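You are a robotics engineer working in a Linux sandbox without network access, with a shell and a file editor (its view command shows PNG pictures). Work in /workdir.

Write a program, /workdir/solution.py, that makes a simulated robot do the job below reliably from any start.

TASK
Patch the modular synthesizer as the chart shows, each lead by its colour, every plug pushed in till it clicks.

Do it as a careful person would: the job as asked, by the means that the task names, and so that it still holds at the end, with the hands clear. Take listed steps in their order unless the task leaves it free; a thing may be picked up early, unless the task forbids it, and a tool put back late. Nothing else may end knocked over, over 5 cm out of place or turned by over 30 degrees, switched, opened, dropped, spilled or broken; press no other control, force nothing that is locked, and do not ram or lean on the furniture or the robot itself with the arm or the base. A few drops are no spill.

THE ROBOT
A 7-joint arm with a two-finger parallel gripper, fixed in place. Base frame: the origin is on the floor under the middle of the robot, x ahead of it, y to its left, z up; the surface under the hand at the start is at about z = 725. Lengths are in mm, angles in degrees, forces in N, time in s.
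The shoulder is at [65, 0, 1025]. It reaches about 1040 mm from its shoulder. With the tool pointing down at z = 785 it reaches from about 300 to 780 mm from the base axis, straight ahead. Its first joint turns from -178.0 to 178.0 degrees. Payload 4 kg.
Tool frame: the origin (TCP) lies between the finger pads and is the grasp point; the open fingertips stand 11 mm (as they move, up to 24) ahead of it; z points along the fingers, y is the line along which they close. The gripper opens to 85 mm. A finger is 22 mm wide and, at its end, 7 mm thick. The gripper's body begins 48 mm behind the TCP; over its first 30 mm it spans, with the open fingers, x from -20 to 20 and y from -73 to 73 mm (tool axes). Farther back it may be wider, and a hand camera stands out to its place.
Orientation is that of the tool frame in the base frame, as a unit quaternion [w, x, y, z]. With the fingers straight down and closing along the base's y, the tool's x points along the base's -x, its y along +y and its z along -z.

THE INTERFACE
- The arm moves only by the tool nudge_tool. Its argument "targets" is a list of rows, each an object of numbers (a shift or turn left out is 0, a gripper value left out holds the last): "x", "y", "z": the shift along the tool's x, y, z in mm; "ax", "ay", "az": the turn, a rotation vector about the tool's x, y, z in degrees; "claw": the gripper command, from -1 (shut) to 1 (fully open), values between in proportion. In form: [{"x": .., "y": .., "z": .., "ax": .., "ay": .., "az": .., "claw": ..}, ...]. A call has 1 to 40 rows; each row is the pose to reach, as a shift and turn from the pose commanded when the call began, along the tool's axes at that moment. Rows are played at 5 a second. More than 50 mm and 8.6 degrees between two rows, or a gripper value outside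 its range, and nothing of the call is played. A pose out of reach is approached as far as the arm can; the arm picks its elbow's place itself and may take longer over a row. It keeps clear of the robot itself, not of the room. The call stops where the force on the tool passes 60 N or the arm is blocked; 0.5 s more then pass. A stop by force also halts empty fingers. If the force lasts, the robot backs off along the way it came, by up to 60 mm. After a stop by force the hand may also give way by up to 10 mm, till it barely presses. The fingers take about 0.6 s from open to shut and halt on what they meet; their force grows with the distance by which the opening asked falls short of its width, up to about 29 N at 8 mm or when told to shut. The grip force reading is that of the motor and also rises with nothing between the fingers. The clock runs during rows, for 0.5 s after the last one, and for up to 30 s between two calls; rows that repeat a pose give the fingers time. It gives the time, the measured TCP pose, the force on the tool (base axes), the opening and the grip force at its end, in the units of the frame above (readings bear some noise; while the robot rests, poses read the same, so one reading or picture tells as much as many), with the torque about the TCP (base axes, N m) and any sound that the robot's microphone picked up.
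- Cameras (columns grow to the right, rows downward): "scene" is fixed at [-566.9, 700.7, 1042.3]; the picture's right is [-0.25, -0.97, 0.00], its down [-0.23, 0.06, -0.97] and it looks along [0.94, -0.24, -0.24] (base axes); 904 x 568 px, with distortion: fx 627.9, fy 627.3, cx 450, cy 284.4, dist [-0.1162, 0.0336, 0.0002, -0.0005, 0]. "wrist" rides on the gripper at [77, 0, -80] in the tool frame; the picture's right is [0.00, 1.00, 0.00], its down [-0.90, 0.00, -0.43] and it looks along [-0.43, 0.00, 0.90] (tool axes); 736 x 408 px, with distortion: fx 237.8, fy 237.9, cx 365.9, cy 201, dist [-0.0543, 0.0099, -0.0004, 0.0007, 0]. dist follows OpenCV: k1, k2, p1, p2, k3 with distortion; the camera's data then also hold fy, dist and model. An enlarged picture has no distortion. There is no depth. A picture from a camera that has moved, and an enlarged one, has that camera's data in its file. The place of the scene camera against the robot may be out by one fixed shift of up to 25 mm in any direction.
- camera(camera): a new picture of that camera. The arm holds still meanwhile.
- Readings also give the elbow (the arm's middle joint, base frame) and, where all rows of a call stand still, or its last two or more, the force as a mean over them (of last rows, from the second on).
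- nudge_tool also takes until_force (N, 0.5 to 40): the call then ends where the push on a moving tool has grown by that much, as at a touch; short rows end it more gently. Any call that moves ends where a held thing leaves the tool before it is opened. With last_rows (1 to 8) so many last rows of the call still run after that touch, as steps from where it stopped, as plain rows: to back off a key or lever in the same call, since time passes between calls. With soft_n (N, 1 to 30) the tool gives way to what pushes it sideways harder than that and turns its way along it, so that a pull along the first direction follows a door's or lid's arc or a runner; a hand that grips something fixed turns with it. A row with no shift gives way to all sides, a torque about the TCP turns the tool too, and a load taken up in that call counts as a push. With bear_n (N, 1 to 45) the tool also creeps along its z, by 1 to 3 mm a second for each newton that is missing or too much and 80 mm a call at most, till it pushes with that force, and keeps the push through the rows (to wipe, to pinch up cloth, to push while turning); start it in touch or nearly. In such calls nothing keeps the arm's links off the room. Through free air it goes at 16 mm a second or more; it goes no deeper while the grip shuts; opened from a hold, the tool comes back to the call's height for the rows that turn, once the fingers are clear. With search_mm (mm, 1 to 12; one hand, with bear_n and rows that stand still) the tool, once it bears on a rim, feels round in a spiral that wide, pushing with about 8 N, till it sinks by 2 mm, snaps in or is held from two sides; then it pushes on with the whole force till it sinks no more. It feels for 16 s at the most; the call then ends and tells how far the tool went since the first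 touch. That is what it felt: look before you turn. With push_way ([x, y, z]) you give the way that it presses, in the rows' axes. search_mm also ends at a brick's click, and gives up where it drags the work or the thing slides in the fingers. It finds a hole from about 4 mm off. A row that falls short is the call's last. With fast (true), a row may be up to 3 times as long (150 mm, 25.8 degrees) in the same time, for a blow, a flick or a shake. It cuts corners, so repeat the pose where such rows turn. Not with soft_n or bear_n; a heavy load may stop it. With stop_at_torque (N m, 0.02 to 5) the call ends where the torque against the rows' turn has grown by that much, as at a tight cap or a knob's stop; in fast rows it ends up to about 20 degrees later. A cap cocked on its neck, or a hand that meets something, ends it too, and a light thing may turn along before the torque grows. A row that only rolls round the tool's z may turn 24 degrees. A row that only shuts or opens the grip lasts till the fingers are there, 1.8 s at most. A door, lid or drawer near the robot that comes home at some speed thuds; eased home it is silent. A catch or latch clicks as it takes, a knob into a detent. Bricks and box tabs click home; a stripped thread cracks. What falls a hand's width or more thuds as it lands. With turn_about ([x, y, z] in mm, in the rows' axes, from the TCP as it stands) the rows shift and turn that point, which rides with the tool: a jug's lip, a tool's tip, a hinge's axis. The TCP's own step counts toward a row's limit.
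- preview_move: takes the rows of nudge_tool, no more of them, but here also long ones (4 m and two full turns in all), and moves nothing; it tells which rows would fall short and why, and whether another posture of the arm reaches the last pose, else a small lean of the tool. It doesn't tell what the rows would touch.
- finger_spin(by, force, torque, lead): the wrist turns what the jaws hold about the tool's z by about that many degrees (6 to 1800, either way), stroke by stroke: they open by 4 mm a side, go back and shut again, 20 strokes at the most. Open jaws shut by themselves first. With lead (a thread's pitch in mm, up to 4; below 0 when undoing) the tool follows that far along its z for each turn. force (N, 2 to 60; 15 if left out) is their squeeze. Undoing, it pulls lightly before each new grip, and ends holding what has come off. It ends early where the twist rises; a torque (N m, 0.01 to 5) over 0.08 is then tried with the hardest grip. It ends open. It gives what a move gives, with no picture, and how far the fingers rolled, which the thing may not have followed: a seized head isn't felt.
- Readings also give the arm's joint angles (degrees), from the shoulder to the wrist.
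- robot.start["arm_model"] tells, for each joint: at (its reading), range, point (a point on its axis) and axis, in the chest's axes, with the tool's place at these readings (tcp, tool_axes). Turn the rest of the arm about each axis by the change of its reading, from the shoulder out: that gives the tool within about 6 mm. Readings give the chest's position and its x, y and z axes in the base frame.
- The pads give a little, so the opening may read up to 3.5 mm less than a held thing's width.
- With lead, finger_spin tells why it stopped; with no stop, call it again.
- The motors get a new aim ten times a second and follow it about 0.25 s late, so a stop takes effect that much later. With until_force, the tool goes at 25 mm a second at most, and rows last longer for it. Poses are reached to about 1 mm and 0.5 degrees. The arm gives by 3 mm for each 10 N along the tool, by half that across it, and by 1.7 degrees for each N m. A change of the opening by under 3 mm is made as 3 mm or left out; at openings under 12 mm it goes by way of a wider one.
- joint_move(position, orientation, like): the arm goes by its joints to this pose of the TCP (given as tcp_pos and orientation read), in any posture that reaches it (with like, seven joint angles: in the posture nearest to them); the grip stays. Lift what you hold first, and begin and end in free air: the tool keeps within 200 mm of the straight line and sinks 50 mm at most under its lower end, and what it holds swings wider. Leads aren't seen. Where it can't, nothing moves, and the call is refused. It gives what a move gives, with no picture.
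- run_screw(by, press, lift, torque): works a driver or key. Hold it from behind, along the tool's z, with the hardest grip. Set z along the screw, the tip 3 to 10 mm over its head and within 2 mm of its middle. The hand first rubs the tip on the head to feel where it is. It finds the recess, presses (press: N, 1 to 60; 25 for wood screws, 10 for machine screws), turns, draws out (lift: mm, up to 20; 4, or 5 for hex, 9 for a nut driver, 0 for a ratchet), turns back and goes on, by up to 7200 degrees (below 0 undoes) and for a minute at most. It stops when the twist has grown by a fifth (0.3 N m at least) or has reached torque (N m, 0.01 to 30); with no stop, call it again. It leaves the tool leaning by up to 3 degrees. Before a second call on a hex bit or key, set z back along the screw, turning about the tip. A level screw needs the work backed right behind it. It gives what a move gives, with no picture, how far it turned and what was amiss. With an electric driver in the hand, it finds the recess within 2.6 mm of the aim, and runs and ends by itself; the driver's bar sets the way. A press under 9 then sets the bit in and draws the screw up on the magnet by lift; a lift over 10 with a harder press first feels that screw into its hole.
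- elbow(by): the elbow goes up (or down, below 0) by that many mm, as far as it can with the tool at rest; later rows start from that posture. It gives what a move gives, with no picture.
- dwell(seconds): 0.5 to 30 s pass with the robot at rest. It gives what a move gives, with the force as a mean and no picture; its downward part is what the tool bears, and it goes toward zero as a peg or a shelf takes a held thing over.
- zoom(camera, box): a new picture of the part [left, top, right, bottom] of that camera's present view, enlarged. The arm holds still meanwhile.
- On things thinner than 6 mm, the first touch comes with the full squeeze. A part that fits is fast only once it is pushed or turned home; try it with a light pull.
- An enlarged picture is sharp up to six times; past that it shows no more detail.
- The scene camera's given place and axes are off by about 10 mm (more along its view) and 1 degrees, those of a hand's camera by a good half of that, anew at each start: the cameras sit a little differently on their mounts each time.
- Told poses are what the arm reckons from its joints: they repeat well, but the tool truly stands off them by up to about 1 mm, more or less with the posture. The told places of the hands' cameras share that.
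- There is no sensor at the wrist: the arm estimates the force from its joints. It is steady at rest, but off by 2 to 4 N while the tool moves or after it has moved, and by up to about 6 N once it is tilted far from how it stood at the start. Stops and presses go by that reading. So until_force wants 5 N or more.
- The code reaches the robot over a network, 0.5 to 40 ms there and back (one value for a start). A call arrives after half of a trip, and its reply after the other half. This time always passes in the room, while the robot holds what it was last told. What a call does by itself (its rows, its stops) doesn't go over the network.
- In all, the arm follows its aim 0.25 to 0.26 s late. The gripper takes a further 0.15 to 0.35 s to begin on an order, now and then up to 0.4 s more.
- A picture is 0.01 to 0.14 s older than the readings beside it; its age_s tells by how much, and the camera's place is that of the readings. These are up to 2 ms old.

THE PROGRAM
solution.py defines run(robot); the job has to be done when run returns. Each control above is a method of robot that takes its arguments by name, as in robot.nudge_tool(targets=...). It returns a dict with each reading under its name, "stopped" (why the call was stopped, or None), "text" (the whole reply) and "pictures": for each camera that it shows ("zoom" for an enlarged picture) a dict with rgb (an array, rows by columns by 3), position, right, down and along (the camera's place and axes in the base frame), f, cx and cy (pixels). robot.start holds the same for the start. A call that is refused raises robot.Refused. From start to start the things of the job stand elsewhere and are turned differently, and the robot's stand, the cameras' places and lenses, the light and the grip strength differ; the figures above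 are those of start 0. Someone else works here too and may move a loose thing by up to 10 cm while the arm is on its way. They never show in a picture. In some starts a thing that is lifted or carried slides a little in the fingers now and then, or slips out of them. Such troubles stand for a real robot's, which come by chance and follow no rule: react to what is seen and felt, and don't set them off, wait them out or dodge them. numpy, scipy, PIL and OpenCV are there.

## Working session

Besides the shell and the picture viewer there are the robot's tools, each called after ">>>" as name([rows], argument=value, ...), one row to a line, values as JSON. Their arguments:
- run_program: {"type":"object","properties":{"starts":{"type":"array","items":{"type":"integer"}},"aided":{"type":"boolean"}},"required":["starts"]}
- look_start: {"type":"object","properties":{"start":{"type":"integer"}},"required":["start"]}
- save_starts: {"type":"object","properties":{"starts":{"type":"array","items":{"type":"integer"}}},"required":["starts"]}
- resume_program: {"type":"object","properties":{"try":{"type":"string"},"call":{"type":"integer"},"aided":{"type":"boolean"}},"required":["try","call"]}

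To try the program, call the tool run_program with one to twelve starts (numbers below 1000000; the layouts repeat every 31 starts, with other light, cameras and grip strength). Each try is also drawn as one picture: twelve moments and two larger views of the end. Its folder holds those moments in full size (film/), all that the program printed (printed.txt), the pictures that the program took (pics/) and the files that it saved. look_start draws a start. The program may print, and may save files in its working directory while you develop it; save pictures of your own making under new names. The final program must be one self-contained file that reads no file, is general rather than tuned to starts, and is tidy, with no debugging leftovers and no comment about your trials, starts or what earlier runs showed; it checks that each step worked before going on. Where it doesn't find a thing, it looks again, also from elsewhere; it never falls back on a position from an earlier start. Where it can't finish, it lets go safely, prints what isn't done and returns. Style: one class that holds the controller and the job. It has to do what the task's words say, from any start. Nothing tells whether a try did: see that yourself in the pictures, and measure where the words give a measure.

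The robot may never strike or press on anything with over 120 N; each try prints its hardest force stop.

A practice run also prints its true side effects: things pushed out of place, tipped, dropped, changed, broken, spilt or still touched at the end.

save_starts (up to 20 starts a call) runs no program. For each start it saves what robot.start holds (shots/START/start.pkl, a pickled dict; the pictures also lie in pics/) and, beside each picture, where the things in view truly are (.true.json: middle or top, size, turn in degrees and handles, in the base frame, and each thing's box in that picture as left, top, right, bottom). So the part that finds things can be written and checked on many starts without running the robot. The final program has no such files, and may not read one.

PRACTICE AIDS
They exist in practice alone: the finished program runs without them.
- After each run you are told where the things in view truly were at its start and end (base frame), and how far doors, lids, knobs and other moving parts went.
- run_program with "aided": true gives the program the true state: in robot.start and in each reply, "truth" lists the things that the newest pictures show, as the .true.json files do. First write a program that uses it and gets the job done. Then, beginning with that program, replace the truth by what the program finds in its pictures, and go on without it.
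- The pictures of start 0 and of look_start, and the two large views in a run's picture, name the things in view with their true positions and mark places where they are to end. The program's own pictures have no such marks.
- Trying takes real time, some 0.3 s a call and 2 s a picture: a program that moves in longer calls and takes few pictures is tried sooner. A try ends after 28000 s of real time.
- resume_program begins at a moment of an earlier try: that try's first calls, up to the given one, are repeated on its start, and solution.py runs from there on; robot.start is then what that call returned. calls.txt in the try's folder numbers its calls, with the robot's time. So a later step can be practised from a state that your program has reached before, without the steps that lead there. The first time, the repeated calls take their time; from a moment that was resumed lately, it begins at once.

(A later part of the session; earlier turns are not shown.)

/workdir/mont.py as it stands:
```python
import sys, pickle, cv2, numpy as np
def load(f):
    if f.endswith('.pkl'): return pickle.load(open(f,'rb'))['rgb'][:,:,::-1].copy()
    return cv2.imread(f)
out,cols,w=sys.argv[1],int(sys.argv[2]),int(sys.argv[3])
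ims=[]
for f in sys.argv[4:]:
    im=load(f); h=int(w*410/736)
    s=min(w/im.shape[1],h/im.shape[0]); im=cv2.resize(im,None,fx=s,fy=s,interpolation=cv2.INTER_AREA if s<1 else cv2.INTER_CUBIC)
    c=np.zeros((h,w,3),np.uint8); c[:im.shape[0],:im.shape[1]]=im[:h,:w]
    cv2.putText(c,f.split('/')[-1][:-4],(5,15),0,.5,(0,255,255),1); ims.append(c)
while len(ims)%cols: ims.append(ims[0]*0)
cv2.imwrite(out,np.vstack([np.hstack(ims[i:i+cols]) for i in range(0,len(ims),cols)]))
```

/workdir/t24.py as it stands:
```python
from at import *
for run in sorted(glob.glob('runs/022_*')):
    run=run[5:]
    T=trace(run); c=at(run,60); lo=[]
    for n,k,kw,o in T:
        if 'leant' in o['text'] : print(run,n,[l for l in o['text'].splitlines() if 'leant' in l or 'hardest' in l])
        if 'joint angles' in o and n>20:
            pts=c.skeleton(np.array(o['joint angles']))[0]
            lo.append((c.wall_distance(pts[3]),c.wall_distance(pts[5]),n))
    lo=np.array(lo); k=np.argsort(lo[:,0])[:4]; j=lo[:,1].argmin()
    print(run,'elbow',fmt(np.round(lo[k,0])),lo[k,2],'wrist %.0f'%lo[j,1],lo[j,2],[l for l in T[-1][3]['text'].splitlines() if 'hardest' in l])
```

>>> run_program(starts=[26,27,28,29,30,4,5,45,46,50,51,56])

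```text
start 26: the program ran to its end; ended at 945 s after 682 calls; force stops 0; side effects: none; picture: runs/023_start26/film.png
truly, at the start (base frame, mm): patch lead middle [350.0, 448.0, 729.0]; patch plug middle [356.0, 339.0, 731.0], turned -114.0 degrees; patch plug middle [392.0, 340.0, 731.0], turned 165.0 degrees; patch lead middle [595.0, 460.0, 728.0]; patch plug middle [606.0, 348.0, 731.0], turned 34.0 degrees; patch plug middle [643.0, 358.0, 731.0], turned 67.0 degrees; patch lead middle [394.0, -215.0, 728.0]; patch plug middle [380.0, -103.0, 731.0], turned 148.0 degrees; patch plug middle [418.0, -104.0, 731.0], turned 154.0 degrees; patch lead middle [300.0, 379.0, 730.0]; patch plug middle [262.0, 268.0, 731.0], turned -12.0 degrees; patch plug middle [301.0, 270.0, 731.0], turned -11.0 degrees; patch lead middle [517.0, -239.0, 728.0]; patch plug middle [466.0, -138.0, 731.0], turned 49.0 degrees; patch plug middle [502.0, -127.0, 731.0], turned 41.0 degrees; patch lead middle [474.0, 472.0, 728.0]
truly, at the end (base frame, mm): patch lead middle [472.0, 165.0, 837.0]; patch plug middle [506.0, 243.0, 806.0], turned -5.0 degrees; patch plug middle [512.0, 193.0, 804.0], turned 2.0 degrees; patch lead middle [595.0, 460.0, 728.0]; patch plug middle [606.0, 348.0, 731.0], turned 34.0 degrees; patch plug middle [643.0, 358.0, 731.0], turned 67.0 degrees; patch lead middle [428.0, 191.0, 831.0]; patch plug middle [413.0, 235.0, 733.0], turned -176.0 degrees; patch plug middle [522.0, 94.0, 804.0], turned -166.0 degrees; patch lead middle [430.0, 67.0, 820.0]; patch plug middle [528.0, 44.0, 804.0], turned -82.0 degrees; patch plug middle [480.0, 139.0, 790.0], turned 123.0 degrees; patch lead middle [515.0, -238.0, 728.0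]; patch plug middle [461.0, -138.0, 731.0], turned 173.0 degrees; patch plug middle [502.0, -125.0, 731.0], turned 69.0 degrees; patch lead middle [474.0, 471.0, 728.0]
t 945 real 2097 cpu 105 calls 682

start 27: the program ran to its end; ended at 1016 s after 680 calls; force stops 0; side effects: none; picture: runs/023_start27/film.png
truly, at the start (base frame, mm): patch lead middle [45.0, 652.0, 728.0]; patch plug middle [113.0, 560.0, 731.0], turned 149.0 degrees; patch plug middle [139.0, 587.0, 731.0], turned -149.0 degrees; patch lead middle [193.0, 777.0, 728.0]; patch plug middle [279.0, 704.0, 731.0], turned 77.0 degrees; patch plug middle [299.0, 737.0, 731.0], turned 113.0 degrees; patch lead middle [605.0, 167.0, 728.0]; patch plug middle [502.0, 215.0, 731.0], turned -155.0 degrees; patch plug middle [524.0, 246.0, 731.0], turned -148.0 degrees; patch lead middle [10.0, 447.0, 723.0]; patch plug middle [113.0, 400.0, 731.0], turned -102.0 degrees; patch plug middle [121.0, 437.0, 731.0], turned -104.0 degrees; patch lead middle [689.0, 273.0, 728.0]; patch plug middle [576.0, 284.0, 731.0], turned 107.0 degrees; patch lead middle [131.0, 732.0, 728.0]; patch plug middle [175.0, 628.0, 731.0], turned 53.0 degrees
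truly, at the end (base frame, mm): patch lead middle [259.0, 485.0, 826.0]; patch plug middle [303.0, 560.0, 804.0], turned 32.0 degrees; patch plug middle [332.0, 519.0, 805.0], turned 123.0 degrees; patch lead middle [193.0, 777.0, 728.0]; patch plug middle [279.0, 704.0, 731.0], turned 77.0 degrees; patch plug middle [299.0, 737.0, 731.0], turned 113.0 degrees; patch lead middle [605.0, 167.0, 728.0]; patch plug middle [502.0, 215.0, 731.0], turned -136.0 degrees; patch plug middle [523.0, 246.0, 731.0], turned 57.0 degrees; patch lead middle [358.0, 374.0, 797.0]; patch plug middle [420.0, 397.0, 804.0], turned -38.0 degrees; patch plug middle [331.0, 456.0, 790.0], turned -11.0 degrees; patch lead middle [304.0, 361.0, 794.0]; patch plug middle [389.0, 375.0, 791.0], turned 122.0 degrees; patch plug middle [330.0, 394.0, 777.0], turned -50.0 degrees; patch lead middle [132.0, 732.0, 728.0]
t 1016 real 2138 cpu 102 calls 680

start 28: the program ran to its end; ended at 921 s after 904 calls; force stops 0; side effects: none; picture: runs/023_start28/film.png
truly, at the start (base frame, mm): patch lead middle [423.0, 388.0, 728.0]; patch plug middle [380.0, 283.0, 731.0], turned 96.0 degrees; patch plug middle [417.0, 275.0, 731.0], turned 153.0 degrees; patch lead middle [612.0, 411.0, 728.0]; patch plug middle [563.0, 309.0, 731.0], turned 2.0 degrees; patch plug middle [599.0, 298.0, 731.0], turned 36.0 degrees; patch lead middle [276.0, -236.0, 728.0]; patch plug middle [285.0, -123.0, 731.0], turned 123.0 degrees; patch plug middle [322.0, -132.0, 731.0], turned 141.0 degrees; patch lead middle [267.0, 302.0, 728.0]; patch plug middle [247.0, 190.0, 731.0], turned 155.0 degrees; patch plug middle [285.0, 190.0, 731.0], turned 166.0 degrees; patch lead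 middle [479.0, -250.0, 728.0]; patch lead middle [503.0, 418.0, 728.0]; patch plug middle [464.0, 311.0, 731.0], turned 11.0 degrees; patch plug middle [502.0, 304.0, 731.0], turned 11.0 degrees
truly, at the end (base frame, mm): patch lead middle [423.0, 388.0, 728.0]; patch plug middle [380.0, 283.0, 731.0], turned 96.0 degrees; patch plug middle [417.0, 275.0, 731.0], turned 153.0 degrees; patch lead middle [612.0, 411.0, 728.0]; patch plug middle [563.0, 309.0, 731.0], turned 2.0 degrees; patch plug middle [599.0, 298.0, 731.0], turned 36.0 degrees; patch lead middle [241.0, -214.0, 727.0]; patch plug middle [266.0, -107.0, 731.0], turned -21.0 degrees; patch plug middle [279.0, -107.0, 731.0], turned -14.0 degrees; patch lead middle [267.0, 302.0, 728.0]; patch plug middle [247.0, 190.0, 731.0], turned 155.0 degrees; patch plug middle [285.0, 190.0, 731.0], turned 166.0 degrees; patch lead middle [485.0, -248.0, 728.0]; patch plug middle [502.0, -135.0, 731.0], turned 39.0 degrees; patch plug middle [538.0, -149.0, 731.0], turned 75.0 degrees; patch lead middle [503.0, 418.0, 728.0]
t 920 real 1937 cpu 182 calls 904

start 29: the program ran to its end; ended at 1107 s after 832 calls; force stops 0; side effects: none; picture: runs/023_start29/film.png
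truly, at the start (base frame, mm): patch lead middle [311.0, 318.0, 728.0]; patch plug middle [329.0, 206.0, 731.0], turned 163.0 degrees; patch plug middle [365.0, 218.0, 731.0], turned -173.0 degrees; patch lead middle [528.0, 354.0, 728.0]; patch plug middle [560.0, 245.0, 731.0], turned 24.0 degrees; patch plug middle [595.0, 263.0, 731.0], turned 28.0 degrees; patch lead middle [469.0, -334.0, 728.0]; patch plug middle [395.0, -248.0, 731.0], turned 179.0 degrees; patch plug middle [428.0, -229.0, 731.0], turned -173.0 degrees; patch lead middle [339.0, 192.0, 730.0]; patch plug middle [275.0, 101.0, 731.0], turned 130.0 degrees; patch plug middle [308.0, 83.0, 731.0], turned 123.0 degrees; patch lead middle [545.0, -339.0, 728.0]; patch plug middle [495.0, -237.0, 731.0], turned 49.0 degrees; patch plug middle [532.0, -226.0, 731.0], turned 40.0 degrees; patch lead middle [498.0, 382.0, 729.0]
truly, at the end (base frame, mm): patch lead middle [311.0, 318.0, 728.0]; patch plug middle [329.0, 206.0, 731.0], turned 163.0 degrees; patch plug middle [365.0, 218.0, 731.0], turned -173.0 degrees; patch lead middle [425.0, 23.0, 811.0]; patch plug middle [509.0, 42.0, 805.0], turned -2.0 degrees; patch plug middle [436.0, 96.0, 777.0], turned 163.0 degrees; patch lead middle [419.0, 8.0, 837.0]; patch plug middle [474.0, 93.0, 790.0], turned -56.0 degrees; patch plug middle [507.0, -8.0, 804.0], turned -176.0 degrees; patch lead middle [339.0, 192.0, 730.0]; patch plug middle [275.0, 101.0, 731.0], turned 130.0 degrees; patch plug middle [308.0, 83.0, 731.0], turned 123.0 degrees; patch lead middle [405.0, -29.0, 785.0]; patch plug middle [467.0, -56.0, 790.0], turned 38.0 degrees; patch plug middle [432.0, -4.0, 777.0], turned 77.0 degrees; patch lead middle [456.0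, 377.0, 729.0]
t 1107 real 2250 cpu 116 calls 832

start 30: the program ran to its end; ended at 868 s after 573 calls; force stops 0; side effects: none; picture: runs/023_start30/film.png
truly, at the start (base frame, mm): patch lead middle [42.0, 659.0, 728.0]; patch plug middle [116.0, 574.0, 731.0], turned 174.0 degrees; patch plug middle [139.0, 604.0, 731.0], turned -136.0 degrees; patch lead middle [184.0, 765.0, 728.0]; patch plug middle [257.0, 682.0, 731.0], turned 58.0 degrees; patch plug middle [283.0, 707.0, 731.0], turned -155.0 degrees; patch lead middle [524.0, 114.0, 728.0]; patch plug middle [439.0, 190.0, 731.0], turned 148.0 degrees; patch plug middle [469.0, 213.0, 731.0], turned -152.0 degrees; patch lead middle [98.0, 480.0, 728.0]; patch plug middle [175.0, 397.0, 731.0], turned -152.0 degrees; patch plug middle [198.0, 427.0, 731.0], turned -141.0 degrees; patch lead middle [617.0, 204.0, 728.0]; patch plug middle [549.0, 295.0, 731.0], turned 59.0 degrees; patch plug middle [583.0, 312.0, 731.0], turned 51.0 degrees; patch lead middle [116.0, 728.0, 728.0]
truly, at the end (base frame, mm): patch lead middle [40.0, 655.0, 728.0]; patch plug middle [116.0, 573.0, 731.0], turned -168.0 degrees; patch plug middle [139.0, 603.0, 731.0], turned -136.0 degrees; patch lead middle [264.0, 491.0, 795.0]; patch plug middle [362.0, 483.0, 804.0], turned -109.0 degrees; patch plug middle [272.0, 479.0, 777.0], turned 77.0 degrees; patch lead middle [524.0, 114.0, 728.0]; patch plug middle [439.0, 190.0, 731.0], turned 79.0 degrees; patch plug middle [469.0, 213.0, 731.0], turned -163.0 degrees; patch lead middle [98.0, 480.0, 728.0]; patch plug middle [178.0, 400.0, 731.0], turned 55.0 degrees; patch plug middle [198.0, 427.0, 731.0], turned -141.0 degrees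; patch lead middle [617.0, 204.0, 728.0]; patch plug middle [549.0, 295.0, 731.0], turned 59.0 degrees; patch plug middle [583.0, 312.0, 731.0], turned 51.0 degrees; patch lead middle [348.0, 336.0, 814.0]
t 868 real 1901 cpu 85 calls 573

start 4: the program ran to its end; ended at 1047 s after 736 calls; force stops 0; side effects: none; picture: runs/023_start4/film.png
truly, at the start (base frame, mm): patch lead middle [52.0, 494.0, 728.0]; patch plug middle [71.0, 383.0, 731.0], turned 124.0 degrees; patch plug middle [107.0, 395.0, 731.0], turned -170.0 degrees; patch lead middle [166.0, 709.0, 728.0]; patch plug middle [230.0, 616.0, 731.0], turned 61.0 degrees; patch plug middle [257.0, 642.0, 731.0], turned 122.0 degrees; patch lead middle [548.0, 57.0, 728.0]; patch plug middle [492.0, 155.0, 731.0], turned 170.0 degrees; patch plug middle [527.0, 168.0, 731.0], turned 176.0 degrees; patch lead middle [69.0, 402.0, 730.0]; patch plug middle [159.0, 333.0, 731.0], turned -142.0 degrees; patch plug middle [172.0, 369.0, 731.0], turned 159.0 degrees; patch lead middle [662.0, 194.0, 728.0]; patch plug middle [562.0, 248.0, 731.0], turned 85.0 degrees; patch plug middle [585.0, 278.0, 731.0], turned 76.0 degrees; patch lead middle [126.0, 644.0, 728.0]
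truly, at the end (base frame, mm): patch lead middle [52.0, 494.0, 728.0]; patch plug middle [71.0, 383.0, 731.0], turned 124.0 degrees; patch plug middle [107.0, 395.0, 731.0], turned -170.0 degrees; patch lead middle [166.0, 709.0, 728.0]; patch plug middle [230.0, 616.0, 731.0], turned 61.0 degrees; patch plug middle [257.0, 642.0, 731.0], turned 122.0 degrees; patch lead middle [314.0, 369.0, 818.0]; patch plug middle [396.0, 374.0, 804.0], turned -156.0 degrees; patch plug middle [300.0, 421.0, 792.0], turned 100.0 degrees; patch lead middle [69.0, 402.0, 730.0]; patch plug middle [159.0, 333.0, 731.0], turned -142.0 degrees; patch plug middle [172.0, 369.0, 731.0], turned 159.0 degrees; patch lead middle [331.0, 291.0, 789.0]; patch plug middle [384.0, 321.0, 801.0], turned -62.0 degrees; patch plug middle [403.0, 312.0, 790.0], turned -141.0 degrees; patch lead middle [349.0, 277.0, 793.0]
t 1047 real 2376 cpu 100 calls 736

start 5: the program ran to its end; ended at 1037 s after 744 calls; force stops 0; side effects: none; picture: runs/023_start5/film.png
truly, at the start (base frame, mm): patch lead middle [507.0, 365.0, 728.0]; patch plug middle [532.0, 255.0, 731.0], turned 131.0 degrees; patch plug middle [567.0, 270.0, 731.0], turned -172.0 degrees; patch lead middle [724.0, 339.0, 728.0]; patch plug middle [698.0, 229.0, 731.0], turned 14.0 degrees; patch plug middle [736.0, 226.0, 731.0], turned 48.0 degrees; patch lead middle [621.0, -341.0, 730.0]; patch plug middle [546.0, -251.0, 731.0], turned -148.0 degrees; patch plug middle [579.0, -240.0, 731.0], turned -150.0 degrees; patch lead middle [415.0, 336.0, 728.0]; patch plug middle [433.0, 224.0, 731.0], turned 175.0 degrees; patch plug middle [469.0, 236.0, 731.0], turned -175.0 degrees; patch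 lead middle [687.0, -351.0, 729.0]; patch plug middle [657.0, -245.0, 731.0], turned -148.0 degrees; patch plug middle [693.0, -235.0, 731.0], turned 148.0 degrees; patch lead middle [609.0, 351.0, 728.0]
truly, at the end (base frame, mm): patch lead middle [505.0, 365.0, 728.0]; patch plug middle [532.0, 255.0, 731.0], turned -179.0 degrees; patch plug middle [567.0, 269.0, 731.0], turned -173.0 degrees; patch lead middle [581.0, 102.0, 811.0]; patch plug middle [628.0, 34.0, 806.0], turned 2.0 degrees; patch plug middle [557.0, 90.0, 776.0], turned 25.0 degrees; patch lead middle [621.0, -341.0, 730.0]; patch plug middle [546.0, -251.0, 731.0], turned -148.0 degrees; patch plug middle [579.0, -240.0, 731.0], turned -150.0 degrees; patch lead middle [592.0, 18.0, 809.0]; patch plug middle [591.0, 37.0, 791.0], turned 101.0 degrees; patch plug middle [621.0, -65.0, 804.0], turned -14.0 degrees; patch lead middle [687.0, -351.0, 729.0]; patch lead middle [635.0, 357.0, 728.0]; patch plug middle [618.0, 243.0, 731.0], turned 19.0 degrees; patch plug middle [683.0, 251.0, 731.0], turned 112.0 degrees
t 1036 real 2432 cpu 117 calls 744

start 45: the program ran to its end; ended at 1058 s after 722 calls; force stops 0; side effects: none; picture: runs/023_start45/film.png
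truly, at the start (base frame, mm): patch lead middle [41.0, 576.0, 728.0]; patch plug middle [109.0, 485.0, 731.0], turned 155.0 degrees; patch plug middle [135.0, 512.0, 731.0], turned -148.0 degrees; patch lead middle [205.0, 714.0, 728.0]; patch plug middle [228.0, 603.0, 731.0], turned 40.0 degrees; patch plug middle [263.0, 617.0, 731.0], turned 73.0 degrees; patch lead middle [423.0, 152.0, 728.0]; patch plug middle [310.0, 157.0, 731.0], turned -134.0 degrees; patch plug middle [318.0, 194.0, 731.0], turned -126.0 degrees; patch lead middle [-36.0, 419.0, 723.0]; patch plug middle [72.0, 385.0, 731.0], turned -97.0 degrees; patch plug middle [77.0, 423.0, 731.0], turned -97.0 degrees; patch lead middle [662.0, 166.0, 728.0]; patch lead middle [135.0, 646.0, 728.0]; patch plug middle [169.0, 538.0, 731.0], turned 48.0 degrees; patch plug middle [203.0, 555.0, 731.0], turned 48.0 degrees
truly, at the end (base frame, mm): patch lead middle [41.0, 576.0, 728.0]; patch plug middle [108.0, 484.0, 731.0], turned 178.0 degrees; patch plug middle [135.0, 512.0, 731.0], turned -151.0 degrees; patch lead middle [205.0, 714.0, 728.0]; patch plug middle [228.0, 603.0, 731.0], turned 40.0 degrees; patch plug middle [263.0, 617.0, 731.0], turned 73.0 degrees; patch lead middle [313.0, 411.0, 891.0]; patch plug middle [297.0, 415.0, 791.0], turned -162.0 degrees; patch plug middle [388.0, 361.0, 805.0], turned -36.0 degrees; patch lead middle [443.0, 232.0, 779.0]; patch plug middle [420.0, 322.0, 804.0], turned 40.0 degrees; patch plug middle [347.0, 140.0, 733.0], turned -76.0 degrees; patch lead middle [338.0, 248.0, 777.0]; patch plug middle [390.0, 298.0, 790.0], turned -58.0 degrees; patch plug middle [330.0, 314.0, 777.0], turned -159.0 degrees; patch lead middle [135.0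, 646.0, 728.0]
t 1058 real 2221 cpu 102 calls 722

start 46: the program ran to its end; ended at 1102 s after 749 calls; force stops 0; side effects: none; picture: runs/023_start46/film.png
truly, at the start (base frame, mm): patch lead middle [72.0, 486.0, 728.0]; patch plug middle [160.0, 415.0, 731.0], turned 70.0 degrees; patch plug middle [179.0, 448.0, 731.0], turned -135.0 degrees; patch lead middle [307.0, 696.0, 728.0]; patch plug middle [348.0, 591.0, 731.0], turned 49.0 degrees; patch plug middle [381.0, 611.0, 731.0], turned 83.0 degrees; patch lead middle [512.0, 57.0, 728.0]; patch plug middle [421.0, 125.0, 731.0], turned 175.0 degrees; patch plug middle [449.0, 151.0, 731.0], turned -159.0 degrees; patch lead middle [144.0, 408.0, 728.0]; patch plug middle [200.0, 349.0, 731.0], turned 142.0 degrees; patch plug middle [238.0, 355.0, 731.0], turned 180.0 degrees; patch lead middle [632.0, 101.0, 728.0]; patch plug middle [550.0, 180.0, 731.0], turned 69.0 degrees; patch plug middle [580.0, 202.0, 731.0], turned 61.0 degrees; patch lead middle [122.0, 571.0, 728.0]
truly, at the end (base frame, mm): patch lead middle [304.0, 413.0, 809.0]; patch plug middle [380.0, 425.0, 804.0], turned -159.0 degrees; patch plug middle [343.0, 458.0, 804.0], turned -43.0 degrees; patch lead middle [333.0, 386.0, 802.0]; patch plug middle [330.0, 369.0, 777.0], turned -52.0 degrees; patch plug middle [417.0, 391.0, 805.0], turned 39.0 degrees; patch lead middle [512.0, 57.0, 728.0]; patch plug middle [421.0, 125.0, 731.0], turned 175.0 degrees; patch plug middle [449.0, 151.0, 731.0], turned -159.0 degrees; patch lead middle [140.0, 406.0, 728.0]; patch plug middle [200.0, 345.0, 731.0], turned -176.0 degrees; patch plug middle [235.0, 359.0, 731.0], turned -179.0 degrees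; patch lead middle [632.0, 101.0, 728.0]; patch plug middle [550.0, 180.0, 731.0], turned 69.0 degrees; patch plug middle [580.0, 202.0, 731.0], turned 61.0 degrees; patch lead middle [391.0, 297.0, 807.0]
t 1102 real 2391 cpu 109 calls 749

start 50: the program ran to its end; ended at 864 s after 560 calls; force stops 0; side effects: none; picture: runs/023_start50/film.png
truly, at the start (base frame, mm): patch lead middle [601.0, -128.0, 728.0]; patch plug middle [526.0, -213.0, 731.0], turned 77.0 degrees; patch plug middle [558.0, -233.0, 731.0], turned 134.0 degrees; patch lead middle [743.0, -259.0, 728.0]; patch plug middle [652.0, -326.0, 731.0], turned -25.0 degrees; patch plug middle [680.0, -353.0, 731.0], turned 8.0 degrees; patch lead middle [127.0, -618.0, 729.0]; patch plug middle [227.0, -560.0, 731.0], turned -67.0 degrees; patch plug middle [238.0, -602.0, 731.0], turned -71.0 degrees; patch lead middle [566.0, -48.0, 728.0]; patch plug middle [482.0, -124.0, 731.0], turned 117.0 degrees; patch plug middle [512.0, -148.0, 731.0], turned 128.0 degrees; patch lead middle [248.0, -704.0, 728.0]; patch plug middle [331.0, -626.0, 731.0], turned -24.0 degrees; patch plug middle [352.0, -658.0, 731.0], turned -32.0 degrees; patch lead middle [688.0, -208.0, 728.0]
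truly, at the end (base frame, mm): patch lead middle [465.0, -334.0, 826.0]; patch plug middle [497.0, -378.0, 805.0], turned 71.0 degrees; patch plug middle [528.0, -338.0, 805.0], turned -48.0 degrees; patch lead middle [743.0, -259.0, 728.0]; patch plug middle [652.0, -326.0, 731.0], turned -25.0 degrees; patch plug middle [680.0, -353.0, 731.0], turned 8.0 degrees; patch lead middle [392.0, -381.0, 802.0]; patch plug middle [435.0, -456.0, 804.0], turned -128.0 degrees; patch plug middle [467.0, -355.0, 790.0], turned -112.0 degrees; patch lead middle [382.0, -392.0, 818.0]; patch plug middle [437.0, -394.0, 790.0], turned -88.0 degrees; patch plug middle [404.0, -495.0, 804.0], turned -129.0 degrees; patch lead middle [248.0, -704.0, 728.0]; patch plug middle [331.0, -626.0, 731.0], turned -24.0 degrees; patch plug middle [352.0, -658.0, 731.0], turned -32.0 degrees; patch lead middle [688.0, -208.0, 728.0]
t 864 real 1815 cpu 76 calls 560

start 51: the program ran to its end; ended at 1111 s after 954 calls; force stops 0; side effects: none; picture: runs/023_start51/film.png
truly, at the start (base frame, mm): patch lead middle [87.0, 694.0, 728.0]; patch plug middle [143.0, 595.0, 731.0], turned 147.0 degrees; patch plug middle [172.0, 619.0, 731.0], turned -156.0 degrees; patch lead middle [146.0, 801.0, 731.0]; patch plug middle [254.0, 762.0, 731.0], turned 63.0 degrees; patch plug middle [259.0, 821.0, 731.0], turned 80.0 degrees; patch lead middle [561.0, 249.0, 728.0]; patch plug middle [464.0, 308.0, 731.0], turned -163.0 degrees; patch plug middle [489.0, 336.0, 731.0], turned -155.0 degrees; patch lead middle [83.0, 554.0, 728.0]; patch plug middle [177.0, 492.0, 731.0], turned -138.0 degrees; patch plug middle [193.0, 526.0, 731.0], turned -127.0 degrees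; patch lead middle [657.0, 320.0, 728.0]; patch plug middle [547.0, 346.0, 731.0], turned 99.0 degrees; patch plug middle [562.0, 381.0, 731.0], turned 91.0 degrees; patch lead middle [163.0, 766.0, 728.0]
truly, at the end (base frame, mm): patch lead middle [294.0, 542.0, 809.0]; patch plug middle [301.0, 622.0, 805.0], turned -168.0 degrees; patch plug middle [336.0, 586.0, 804.0], turned 137.0 degrees; patch lead middle [146.0, 801.0, 731.0]; patch plug middle [254.0, 762.0, 731.0], turned 64.0 degrees; patch plug middle [259.0, 821.0, 731.0], turned 80.0 degrees; patch lead middle [553.0, 245.0, 728.0]; patch plug middle [463.0, 309.0, 731.0], turned 129.0 degrees; patch plug middle [485.0, 338.0, 731.0], turned -153.0 degrees; patch lead middle [344.0, 439.0, 849.0]; patch plug middle [440.0, 478.0, 804.0], turned -154.0 degrees; patch plug middle [344.0, 524.0, 790.0], turned 3.0 degrees; patch lead middle [381.0, 405.0, 797.0]; patch plug middle [351.0, 462.0, 777.0], turned 82.0 degrees; patch plug middle [413.0, 452.0, 791.0], turned -137.0 degrees; patch lead middle [163.0, 766.0, 728.0]
t 1111 real 2204 cpu 176 calls 954

start 56: the program ran to its end; ended at 1020 s after 967 calls; force stops 0; side effects: none; picture: runs/023_start56/film.png
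truly, at the start (base frame, mm): patch lead middle [142.0, 468.0, 730.0]; patch plug middle [199.0, 371.0, 731.0], turned -145.0 degrees; patch plug middle [228.0, 397.0, 731.0], turned 63.0 degrees; patch lead middle [328.0, 797.0, 728.0]; patch plug middle [324.0, 683.0, 731.0], turned 26.0 degrees; patch plug middle [362.0, 688.0, 731.0], turned 59.0 degrees; patch lead middle [613.0, 170.0, 728.0]; patch plug middle [516.0, 228.0, 731.0], turned -160.0 degrees; patch plug middle [541.0, 257.0, 731.0], turned -154.0 degrees; patch lead middle [91.0, 593.0, 728.0]; patch plug middle [108.0, 481.0, 731.0], turned 171.0 degrees; patch plug middle [144.0, 493.0, 731.0], turned -170.0 degrees; patch lead middle [744.0, 274.0, 728.0]; patch plug middle [633.0, 298.0, 731.0], turned 100.0 degrees; patch lead middle [153.0, 687.0, 728.0]; patch plug middle [245.0, 621.0, 731.0], turned 85.0 degrees
truly, at the end (base frame, mm): patch lead middle [200.0, 445.0, 782.0]; patch plug middle [149.0, 346.0, 639.0], turned -82.0 degrees; patch plug middle [322.0, 520.0, 804.0], turned -38.0 degrees; patch lead middle [328.0, 797.0, 728.0]; patch plug middle [324.0, 683.0, 731.0], turned 26.0 degrees; patch plug middle [362.0, 688.0, 731.0], turned 59.0 degrees; patch lead middle [591.0, 170.0, 728.0]; patch plug middle [490.0, 222.0, 731.0], turned 87.0 degrees; patch plug middle [506.0, 242.0, 731.0], turned -162.0 degrees; patch lead middle [91.0, 593.0, 728.0]; patch plug middle [109.0, 481.0, 731.0], turned 21.0 degrees; patch plug middle [144.0, 493.0, 731.0], turned -178.0 degrees; patch lead middle [407.0, 289.0, 825.0]; patch plug middle [449.0, 360.0, 792.0], turned -107.0 degrees; patch plug middle [387.0, 365.0, 777.0], turned -7.0 degrees; patch lead middle [153.0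, 687.0, 728.0]
t 1017 real 2080 cpu 263 calls 967
```

```bash
cd /workdir && ./sum.sh $(ls runs | grep ^023_); grep -l Traceback runs/023_*/log.txt
```

```text
## 023_start26
69 whi1 t61: s2 P30 sh12 >00 t p*4 OK
106 whi2 t108: s0 s1 c P30 sh0 seek sk45 sk35 sh12 h SNAG SPOILT-edgeFalse F(0.88 0.15 [-0.3 -1.8] 0.70) SHIFTED
160 whi2 t167: s0*3
190 whi2 t182: CAB P90 pin3 HAUL y*12 UNW s1 P75 sh12 >10 NOENT RG sk30*2 sh12 RG sk30*2 sh12 RG sk30 sh12 >10 t p*4 R p*2 OK F(0.87 0.15 [-0.25 -0.14] 0.00)
339 red1 t419: s2 P35 sh12 >21 t p*4 OK
385 red2 t487: s1 P90 sh12 SPOILT-wallTrue
438 red2 t556: s0 s1 CAB P65 pin3 RG sk35 sh12 >40 t p*3 OK
513 gre1 t667: s2 P90 sh12 RG sk45 sk60 sh12 >30 t*5 NOENT >11 t*5 NOENT F(0.84 0.15 [0.13 -0.03] 0.00)
636 gre1 t868: s1 c P30 sh12 >30 t p*3 OK
## 023_start27
54 red1 t51: s2 P90 sh12 RG sk30 sh12 >21 t p*3 OK
102 red2 t114: s1 c P30 sh12 SPOILT-wallTrue y*3
143 red2 t172: s1 c P35 sh0 seek- y*2
170 red2 t211: s1 P30 sh12 >40 t p*3 OK
212 whi1 t271: s2 P90 sh12 RG sk30 sh12 >00 t p*4 OK
264 whi2 t364: s1 P40 sh12 SPOILT-edgeTrue
297 whi2 t425: s0*3
324 whi2 t440: CAB P65 pin2 HAUL y*3 s1 c P75 sh12 RG sk35 sh12 >10 NOENT RG sk30*2 sh12 >10 t p*3 OK F(0.81 0.15 [-0.08 0.21] 0.00)
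445 pur1 t642: s2 P105 sh12 RG sk30 sh12 >41 t*2 p*3 OK
519 pur2 t750: s0*2 s1 c P35 sh12 SPOILT-wallTrue
574 pur2 t822: s1 P90 sh12 RG sk30*2 sh12 noon RG
625 pur2 t927: y*6 UNW s1 c P35 sh12 >32 t p*3 OK
## 023_start28
63 ora1 t50: s2 P105 mv sh12 RG sk45*2 sh12 RG sk30 sk35 sh12 RG sk30*2 sh12 y
134 ora1 t123: s1 c P30 sh12 RG sk30 sh12 RG sk30 sh12 RG sk30 sh12 y*2
206 ora1 t194: s1 c s2 c P30 sh12 RG sk30 sh12 RG sk30 sh12 RG sk30 sh12
287 ora1 t272: y*3 s2 y*10 UNW CAB P115 pin6 RG sk90 sh12 RG sk35 sh12 RG sk30*2 sh12 y
384 ora1 t385: s1 c P30 sh12 RG sk30 sh12 RG sk30 sh12 RG sk30 sh12 y
461 ora1 t456: s1 P30 sh12 RG sk30 sh12 RG sk30 sh12 RG sk30 sh12
525 ora1 t520: y*2 s1 c P75 sh12 RG sk45 sh12 RG sk30*2 sh11 RG sk30 sh3 seek-
587 ora1 t587: y*3 s2 P30 sh12 RG sk30 sh12 RG sk30 sh12 RG sk30 sh12
647 ora1 t650: y*2 s1 P30 sh12 RG sk30 sh12 RG sk30 sh12 RG sk30 sh12 y*2
707 ora1 t713: s1 c P30 sh12 RG sk30 sh12 RG sk30 sh12 RG sk30 sh12
772 ora1 t781: y s1 P30 sh12 RG sk30*2 sh12 RG sk35*2 sh12 RG sk30 sh12
836 ora1 t846: y*2 s2 c*2 s1 c P30 sh12 RG sk30 sh12 >50 t p*3 OK
## 023_start29
74 pur1 t63: s2 P105 sh12 RG sk30*2 sh12 >41 t p*3 OK
140 pur2 t147: s1 c P90 sh12 SPOILT-edgeFalse
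170 pur2 t183: s1 y c CAB
207 pur2 t218: s1 c CAB
235 pur2 t242: CAB P65 pin3 HAUL y*5 s0*2 s1 c P75 sh12 RG sk35 sh12 RG sk30 sh12 RG sk30 sh12 >32 t*3 p*3 OK
404 yel1 t492: s2 P30 sh12 >20 t p*2 OK
441 yel2 t554: s1 P120 P40 sh12 SPOILT-wallTrue y*2
470 yel2 t607: s1 c P90 sh12 h SNAG F(0.83 0.15 [-0.57 1.07] -0.50) SHIFTED
505 yel2 t650: s1 P45 sh12 >12 t p*3 OK
545 gre1 t708: s1 P105 sk105*2 sh12 RG sk30 sh12 >30 t p*4 OK
623 gre2 t812: s1 c P30 sh12 SPOILT-edgeTrue
657 gre2 t874: s0 s1 c s0 P30 mv sh0 seek sk30 sh0 seek
703 gre2 t934: s1 c s1 c s1 c s0
746 gre2 t968: CAB P115 pin3 HAUL s1 P40 sh12 >11 t p*3 OK
## 023_start30
60 ora1 t57: s2 P30 sh12 >50 t p*6 OK y*2
111 ora2 t117: s1 P-105 sh12 SPOILT-wallTrue
144 ora2 t172: s1 c P35 sh12 >42 t p*3 OK
189 yel1 t236: s2 P90 sh12 RG sk30 sh3 seek-
230 yel1 t302: s2 c P30 sh12 >20 t p*5 OK
273 yel2 t366: s1 c P30 sh0 seek sk30 sh12 SPOILT-edgeTrue y*2
314 yel2 t437: s0 s1 P90 sh12 RG sk30 sh12 >12 t p*4 OK
372 blu1 t534: s1 P105 sh0 seek sk105 sh12 RG sk35*2 sh12 RG sk35 sh12 RG sk30*2 sh12 y*2
451 blu1 t665: s1 P30 sh12 >31 t p*3 OK
487 blu2 t732: s0 s1 y c P35 sh12 SPOILT-wallTrue
528 blu2 t803: s0 s1 c P35 sh12 >51 t p*2 OK
## 023_start4
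58 gre1 t51: s2 P90 sh12 RG sk35 sh12 >30 t p*3 OK
115 gre2 t119: s1 c P35 sh12 SPOILT-wallTrue
154 gre2 t177: s0 s1 y c CAB P65 pin3 RG sk75
240 gre2 t273: s1 c P35 sh12 >11 t p*2 OK
293 blu1 t343: s2 P45 sh12 >31 t p*5 R p*2 OK
340 blu2 t422: s1 P105 P45 sh12 x SPOILT-edgeFalse !thud
377 blu2 t483: s1 c P90 sh12 RG sk30 sh12 RG sk30 sk45 sh12 >51 t p*3 OK y*2
465 pur1 t623: s2 c P75 sh12 RG sk35 sh12 >41 t p*3 OK
529 pur2 t725: s1 c CAB P115 pin2 SPOILT-wallTrue
595 pur2 t812: s0 s1 P90 sk90*2 sh12 RG sk30 sk45 sh12 RG sk30 sh12 y laid-
667 pur2 t923: y*2 s1 P90 sh12 RG sk30*2 sh11 RG sk30*2 sh10 >32 NOENT
## 023_start45
57 pur1 t52: s2 P90 sh12 RG sk30 sh12 >41 t p*3 OK y
110 pur2 t117: s1 c s1 P90 sh12 SPOILT-edgeFalse
144 pur2 t156: s1 P-105 sh12 RG
175 pur2 t219: s1 c P75 sh12 RG sk45 sh12 >32 t p*4 OK
233 gre1 t317: s2 c P45 sh12 >30 t p*3 OK
290 gre2 t392: s1 c P40 sh12 SPOILT-wallTrue
330 gre2 t453: s1 c P30 sh12 y*2 noon laid- y*3 h
376 gre2 t529: s1 P120 sh12 RG sk30 sh12 >11 t p*3 OK
436 red1 t634: s2 P105 sh12 RG sk30 sh12 >40 t p*3 OK
489 red2 t734: s1 P90 sh12 SPOILT-edgeFalse h SNAG h SNAG F(0.88 0.15 [-0.18 0.09] 0.00)
537 red2 t797: s0 s1 CAB P90 pin3 RG-
601 red2 t886: s1 P90 sh12 RG sk35 sh12 RG sk35*2 sh7 seek
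683 red2 t999: s1 P-75 sh12 RG
## 023_start46
54 blu1 t59: s2 P35 sh12 >31 t p*3 OK
89 blu2 t102: s0 s1 c P35 sh12 SPOILT-edgeTrue
130 blu2 t168: s0*3
146 blu2 t182: CAB P65 pin3 HAUL y*2 s1 c P40 sh12 >51 t p*3 OK
226 whi1 t307: s2 P35 sh12 >00 t p*3 OK
267 whi2 t372: s1 P105 sh12 SPOILT-wallTrue
301 whi2 t431: s0 s1 c P30 sh12 >10 t p*5 R p*3 OK
363 yel1 t510: s2 P90 sh12 RG sk30 sh12 >20 t p*3 OK
428 yel2 t636: s1 c P40 sh12 h SNAG SPOILT-edgeFalse !thud F(0.85 0.15 [-0.19 0.18] 0.00)
475 yel2 t696: s0 s1 P90 mv sh6 seek-
502 yel2 t733: s1 P90 sk90 sh12 RG sk30*2 sh12 RG sk30 sh12 RG sk30 sh12 h SNAG y h SNAG F(0.85 0.15 [-1.04 0.32] 0.00)
633 yel2 t932: s1 c P75 sh12 RG sk30*2 sh12 RG sk30 sh12 RG sk30 sh12 >12 t p*5 R p*2 OK
## 023_start5
62 yel1 t64: s2 P75 sh12 RG sk30 sh12 RG sk30 sh2 seek sk30 sh6 seek sk30*2 sh6
125 yel1 t141: s2 c P30 sh12 >20 t p*3 OK
163 yel2 t185: s1 c P30 sh12 h SNAG SPOILT-edgeFalse !thud F(0.91 0.15 [-0.08 0.04] 0.00)
207 yel2 t249: s0 s1 P90 sh12 RG sk30 sh12 >12 t p*3 OK
265 ora1 t347: s2 c P35 sh12 >42 t p*3 OK
325 ora2 t422: s1 c P75 sh12 SPOILT-wallTrue
361 ora2 t479: s0 s1 c P90 sh12 RG sk30*2 sh12 RG sk30 sh12 >50 t p*4 OK
448 red1 t614: s2 P30 sh12 >40 t p*3 OK
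488 red2 t684: s1 P90 sh12 SPOILT-edgeFalse
513 red2 t717: s0 s1 c P75 sh12 RG sk30 sk45 sh12 >21 t*5 NOENT >21 t*4 NOENT F(0.82 0.15 [0.19 0.14] 0.00)
664 red2 t910: s1 c P105 sh12 RG sk40*2 sh12 RG sk35 sh12 >21 t p*4 OK
## 023_start50
51 gre1 t51: s2 P45 sh12 >30 t p*6 R p*3 OK
100 gre2 t114: s1 c CAB P65 pin3 SPOILT-wallTrue
140 gre2 t174: s0 s1 c P35 sh12 >11 t p*4 R p*3 OK
196 red1 t255: s2 P35 sh12 >40 t p*4 OK
243 red2 t333: s1 c P40 sh12 SPOILT-edgeTrue
285 red2 t399: s0 s1 c s0
301 red2 t414: CAB P65 pin2 HAUL s1 P90 sh12 RG sk35 sh12 RG sk35 sh12 RG sk30 sh0 seek
395 red2 t593: s1 P90 sh12 RG sk30 sh12 >21 t p*4 OK
452 whi1 t691: s2 P30 sh12 >00 t p*3 OK
490 whi2 t750: s1 P120 sh12 SPOILT-wallTrue y
517 whi2 t800: s1 c P30 sh12 >10 t p*3 OK
## 023_start51
49 pur1 t48: s2 P75 sh12 RG sk30*2 sh12 >41 t p*4 R p*3 OK
124 pur2 t130: s1 c P40 sh12 SPOILT-wallTrue
167 pur2 t197: s0 s1 c s0
186 pur2 t212: CAB P115 pin4 HAUL h SNAG s0 s1 c s1 c s1 c F(0.87 0.15 [-0.46 -0.10] 0.00)
270 pur2 t295: CAB P65 pin12 HAUL h SNAG y*3 s0*2 s1 c s1 c P30 sh12 >32 t p*4 OK F(0.88 0.15 [-0.30 0.12] 0.00)
367 red1 t417: s2 c P30 sh12 >21 t p*3 OK
412 red2 t486: s1 c P75 sh12 SPOILT-edgeTrue
447 red2 t539: s0*3
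463 red2 t551: CAB P65 pin2 HAUL s1 c P35 sh12 >40 t p*3 OK
555 whi1 t691: s2 P90 sh12 RG sk35 sh12 >00 t p*2 OK y*2
613 whi2 t782: s0*4
637 whi2 t800: s0 s1 c s0
663 whi2 t817: CAB P-90 pin0 s0*2 s1 c s0*6
753 whi2 t899: CAB P-90 pin0 s0*9
848 whi2 t982: y CAB P65 pin0 s0*4 s1 c P30 sh12 >10 t p*4 OK y*3
## 023_start56
48 pur1 t48: s2 c P90 sh12 RG sk30 sh3 seek
99 pur1 t102: s2 P45 sh12 RG sk30*2 sh12 >41 t p*4 OK
158 pur2 t169: s1 c P40 sh0 seek sk40 sh12 SPOILT-wallTrue y
203 pur2 t245: s1 c P40 sh12 >32 t p*3 OK
254 whi1 t313: s0 s2 P30 sh12 >00 t p*3 OK
298 whi2 t379: s1 P105 sh12 SPOILT-edgeTrue
329 whi2 t433: s0*3
365 whi2 t453: CAB P65 pin2 y s0*9
471 whi2 t541: CAB P65 pin3 y s0*9
568 whi2 t639: CAB P65 pin2 s0*8
668 whi2 t734: CAB P65 pin2 s0*9
760 whi2 t822: CAB P65 pin2 s0*8
864 whi2 t918: CAB P90 pin2 s0*8
```

```bash
cd /workdir && sed -n '/^63 =====/,/^206 =====/p' runs/023_start28/log.txt | grep -v -E "went|elbow|face" | cut -c1-170 | head -70
```

```text
63 ===== orange ((4 2) (5 0)) 49.50
68 watch 0.04 0.15 [-18.0 -11.5 0.0] 0.70
70 in sight orange (0.71 0.66 0.43 0.40 0.34) ((0.80 True [105.5 -187.9 5.7] [-0.87 0.49 0.00]) (0.82 False [86.8 -221.8 4.0] [-0.87 0.49 0.02]))
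70 costs (79.01 105.44) (0.00 0.00)
70    to table 60.44 [154.5 -98.4 28.5] [-0.96 0.28 -0.00] False
74 plan 137.21 105 [8 37 0 135 37 21 18] None
76 hover [0.19 0.81] 0.18 [105.4 -188.2 6.0] [-0.87 0.50 0.00] [21 27 16 133 10 30 47]
77 moved 0.63 [106.3 -190.9 4.8] [-0.87 0.49 -0.00]
79 at grasp [-0.28 -0.37 0.01] [-1.20 -0.70 0.50]
80 straddling [0.61] [0.61] [0.13 0.29 -0.77] 0.58
81 shut 11.90 30.40
83 held 0.15 tip [24.8 0.1 16.0] angle 104.63 0.48 was [25.0 0.0 16.1] 104.59
83    to table 96.49 [291.2 5.1 28.8] [0.52 0.85 0.00] True
88 down 1.47 0.67 11.90
88 laid True [287.4 0.4 7.7] [-0.8 -1.8 1.8]
89 REGRIP (None [288.2 0.4 6.0] [0.51 0.86 0.00])
92 skimmed 45 [0.15 0.83 0.91] [1.9 1.7 4.1]
93 straddling [0.28] [0.71] [-3.2 -2.8 -4.4] 6.11
95 skimmed 45 [0.08 -0.36 1.36] [0.7 0.0 3.6]
96 shut 11.50 29.30
98 held 0.17 tip [14.3 -0.5 45.4] angle 45.36 -0.05 was [14.3 -0.0 45.3] 45.36
98    to table 16.05 [312.1 36.0 29.2] [0.52 0.85 -0.00] True
101 down 1.42 0.44 11.50
101 laid True [319.6 49.5 7.5] [0.6 -0.1 2.2]
102 REGRIP (None [320.0 50.2 6.0] [0.52 0.85 0.00])
105 skimmed 30 [-0.66 -0.14 -1.06] [2.3 0.3 0.4]
106 straddling [0.20] [0.69] [-5.7 -2.6 -6.2] 4.59
108 skimmed 35 [-0.88 -0.56 -1.06] [0.80 0.70 -0.20]
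109 shut 11.90 28.00
111 held 0.18 tip [10.5 -0.4 46.9] angle 34.70 -0.26 was [10.6 0.0 47.0] 34.72
111    to table 14.81 [310.5 84.1 25.1] [0.52 0.85 0.00] True
114 down 1.78 -0.01 11.90
114 laid True [319.6 100.1 6.9] [0.80 -0.60 -0.20]
115 REGRIP (None [319.6 100.1 6.0] [0.53 0.85 0.00])
118 skimmed 30 [-0.49 -0.22 0.74] [0.00 1.10 -0.10]
119 straddling [0.21] [0.70] [-5.0 -2.3 -7.6] 3.99
121 skimmed 30 [-0.29 0.16 0.42] [1.00 -1.10 -0.60]
122 shut 11.90 31.40
124 held 0.36 tip [6.9 -0.4 46.7] angle 29.64 -0.05 was [7.0 0.0 46.8] 29.68
124    to table 31.91 [287.9 82.0 24.1] [0.02 1.00 -0.00] False
127 down 1.70 0.25 11.90
127 laid True [287.4 99.9 7.2] [1.8 -0.4 -0.1]
129    rehearsal failed 9 0 [-36 60 8 129 40 -71 1]
134 ===== orange ((4 2) (5 0)) 123.30
141 watch 0.20 0.32 [-0.36 1.18 0.00] 0.00
144 in sight orange (0.71 0.33 0.31) ((0.85 False [285.6 101.0 3.9] [0.07 1.00 -0.05]))
144 costs (59.67) (0.00)
147 confirm [0.46 0.85] [285.4 100.5 5.2] [0.07 1.00 -0.04]
149 plan 45.81 30 [-37 62 0 126 31 -64 5] ((5 0) 90.00 2.89)
151 hover [0.82 0.85] 0.83 [285.3 99.8 5.8] [0.07 1.00 0.00] [-52 56 -17 132 29 -55 18]
153 at grasp [-0.24 0.30 -0.62] [2.1 -0.2 -0.7]
154 straddling [0.88] [0.88] [0.27 0.06 -0.61] 2.21
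155 shut 11.90 30.10
157 held 0.33 tip [8.4 -0.7 46.0] angle 30.15 -0.67 was [8.2 0.0 45.9] 30.10
157    to table 31.07 [260.4 82.6 22.9] [-0.24 0.97 -0.00] True
160 down 1.24 0.10 11.90
160 laid True [255.2 100.2 7.1] [0.70 0.30 -0.30]
161 REGRIP (None [255.7 100.2 6.0] [-0.22 0.97 0.00])
164 skimmed 30 [0.30 0.17 0.74] [0.70 1.10 -1.00]
165 straddling [0.75] [0.75] [-0.2 -2.1 0.2] 2.80
166 shut 11.90 31.10
168 held 0.23 tip [7.1 -0.2 46.7] angle 30.06 0.06 was [7.1 0.0 46.8] 30.03
168    to table 34.80 [232.9 84.3 24.3] [-0.48 0.88 -0.00] True
171 down 1.79 -0.10 11.90
171 laid True [223.3 99.7 6.9] [1.20 0.00 -1.00]
172 REGRIP (None [223.3 99.6 6.0] [-0.49 0.87 0.00])
175 skimmed 30 [-0.16 -0.60 0.14] [1.6 0.2 -1.5]
176 straddling [0.74] [0.74] [-0.2 -2.5 0.4] 5.82
177 shut 11.90 31.30
179 held 0.29 tip [8.0 -0.8 47.0] angle 30.05 -0.47 was [7.9 0.0 46.9] 30.03
```

```bash
cd /workdir && python mont.py m.jpg 4 400 $(ls runs/023_start28/d/*held*.jpg | head -12) && grep -h -c leant runs/023_*/log.txt | tr '\n' ' '; sed -i 's/022_/023_/' t24.py; python t24.py
```

```text
0 0 0 0 0 0 0 0 0 0 0 0 023_start26 elbow [121.0 121.0 147.0 186.0] [544. 545. 546. 549.] wrist 160 512.0 []
023_start27 elbow [200.0 201.0 236.0 236.0] [296. 294. 283. 292.] wrist 158 481.0 []
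023_start28 elbow [94.0 100.0 105.0 105.0] [194. 192. 865. 410.] wrist 78 372.0 []
023_start29 elbow [82.0 82.0 83.0 83.0] [358. 359. 362. 364.] wrist 110 595.0 []
023_start30 elbow [140.0 140.0 142.0 144.0] [81. 83. 80. 77.] wrist 120 572.0 []
023_start4 elbow [96.0 96.0 116.0 163.0] [ 86.  88.  89. 497.] wrist 91 497.0 []
023_start45 elbow [94.0 94.0 99.0 102.0] [642. 640. 643. 664.] wrist 60 680.0 []
023_start46 elbow [177.0 179.0 182.0 184.0] [558. 560. 555. 554.] wrist 71 225.0 []
023_start5 elbow [80.0 80.0 91.0 93.0] [294. 296. 293. 559.] wrist 93 707.0 []
023_start50 elbow [173.0 174.0 181.0 223.0] [425. 423. 426. 428.] wrist 65 60.0 []
023_start51 elbow [202.0 208.0 208.0 208.0] [74. 76. 68. 70.] wrist 131 200.0 []
023_start56 elbow [105.0 105.0 106.0 114.0] [131. 132. 128. 133.] wrist 67 113.0 []
```

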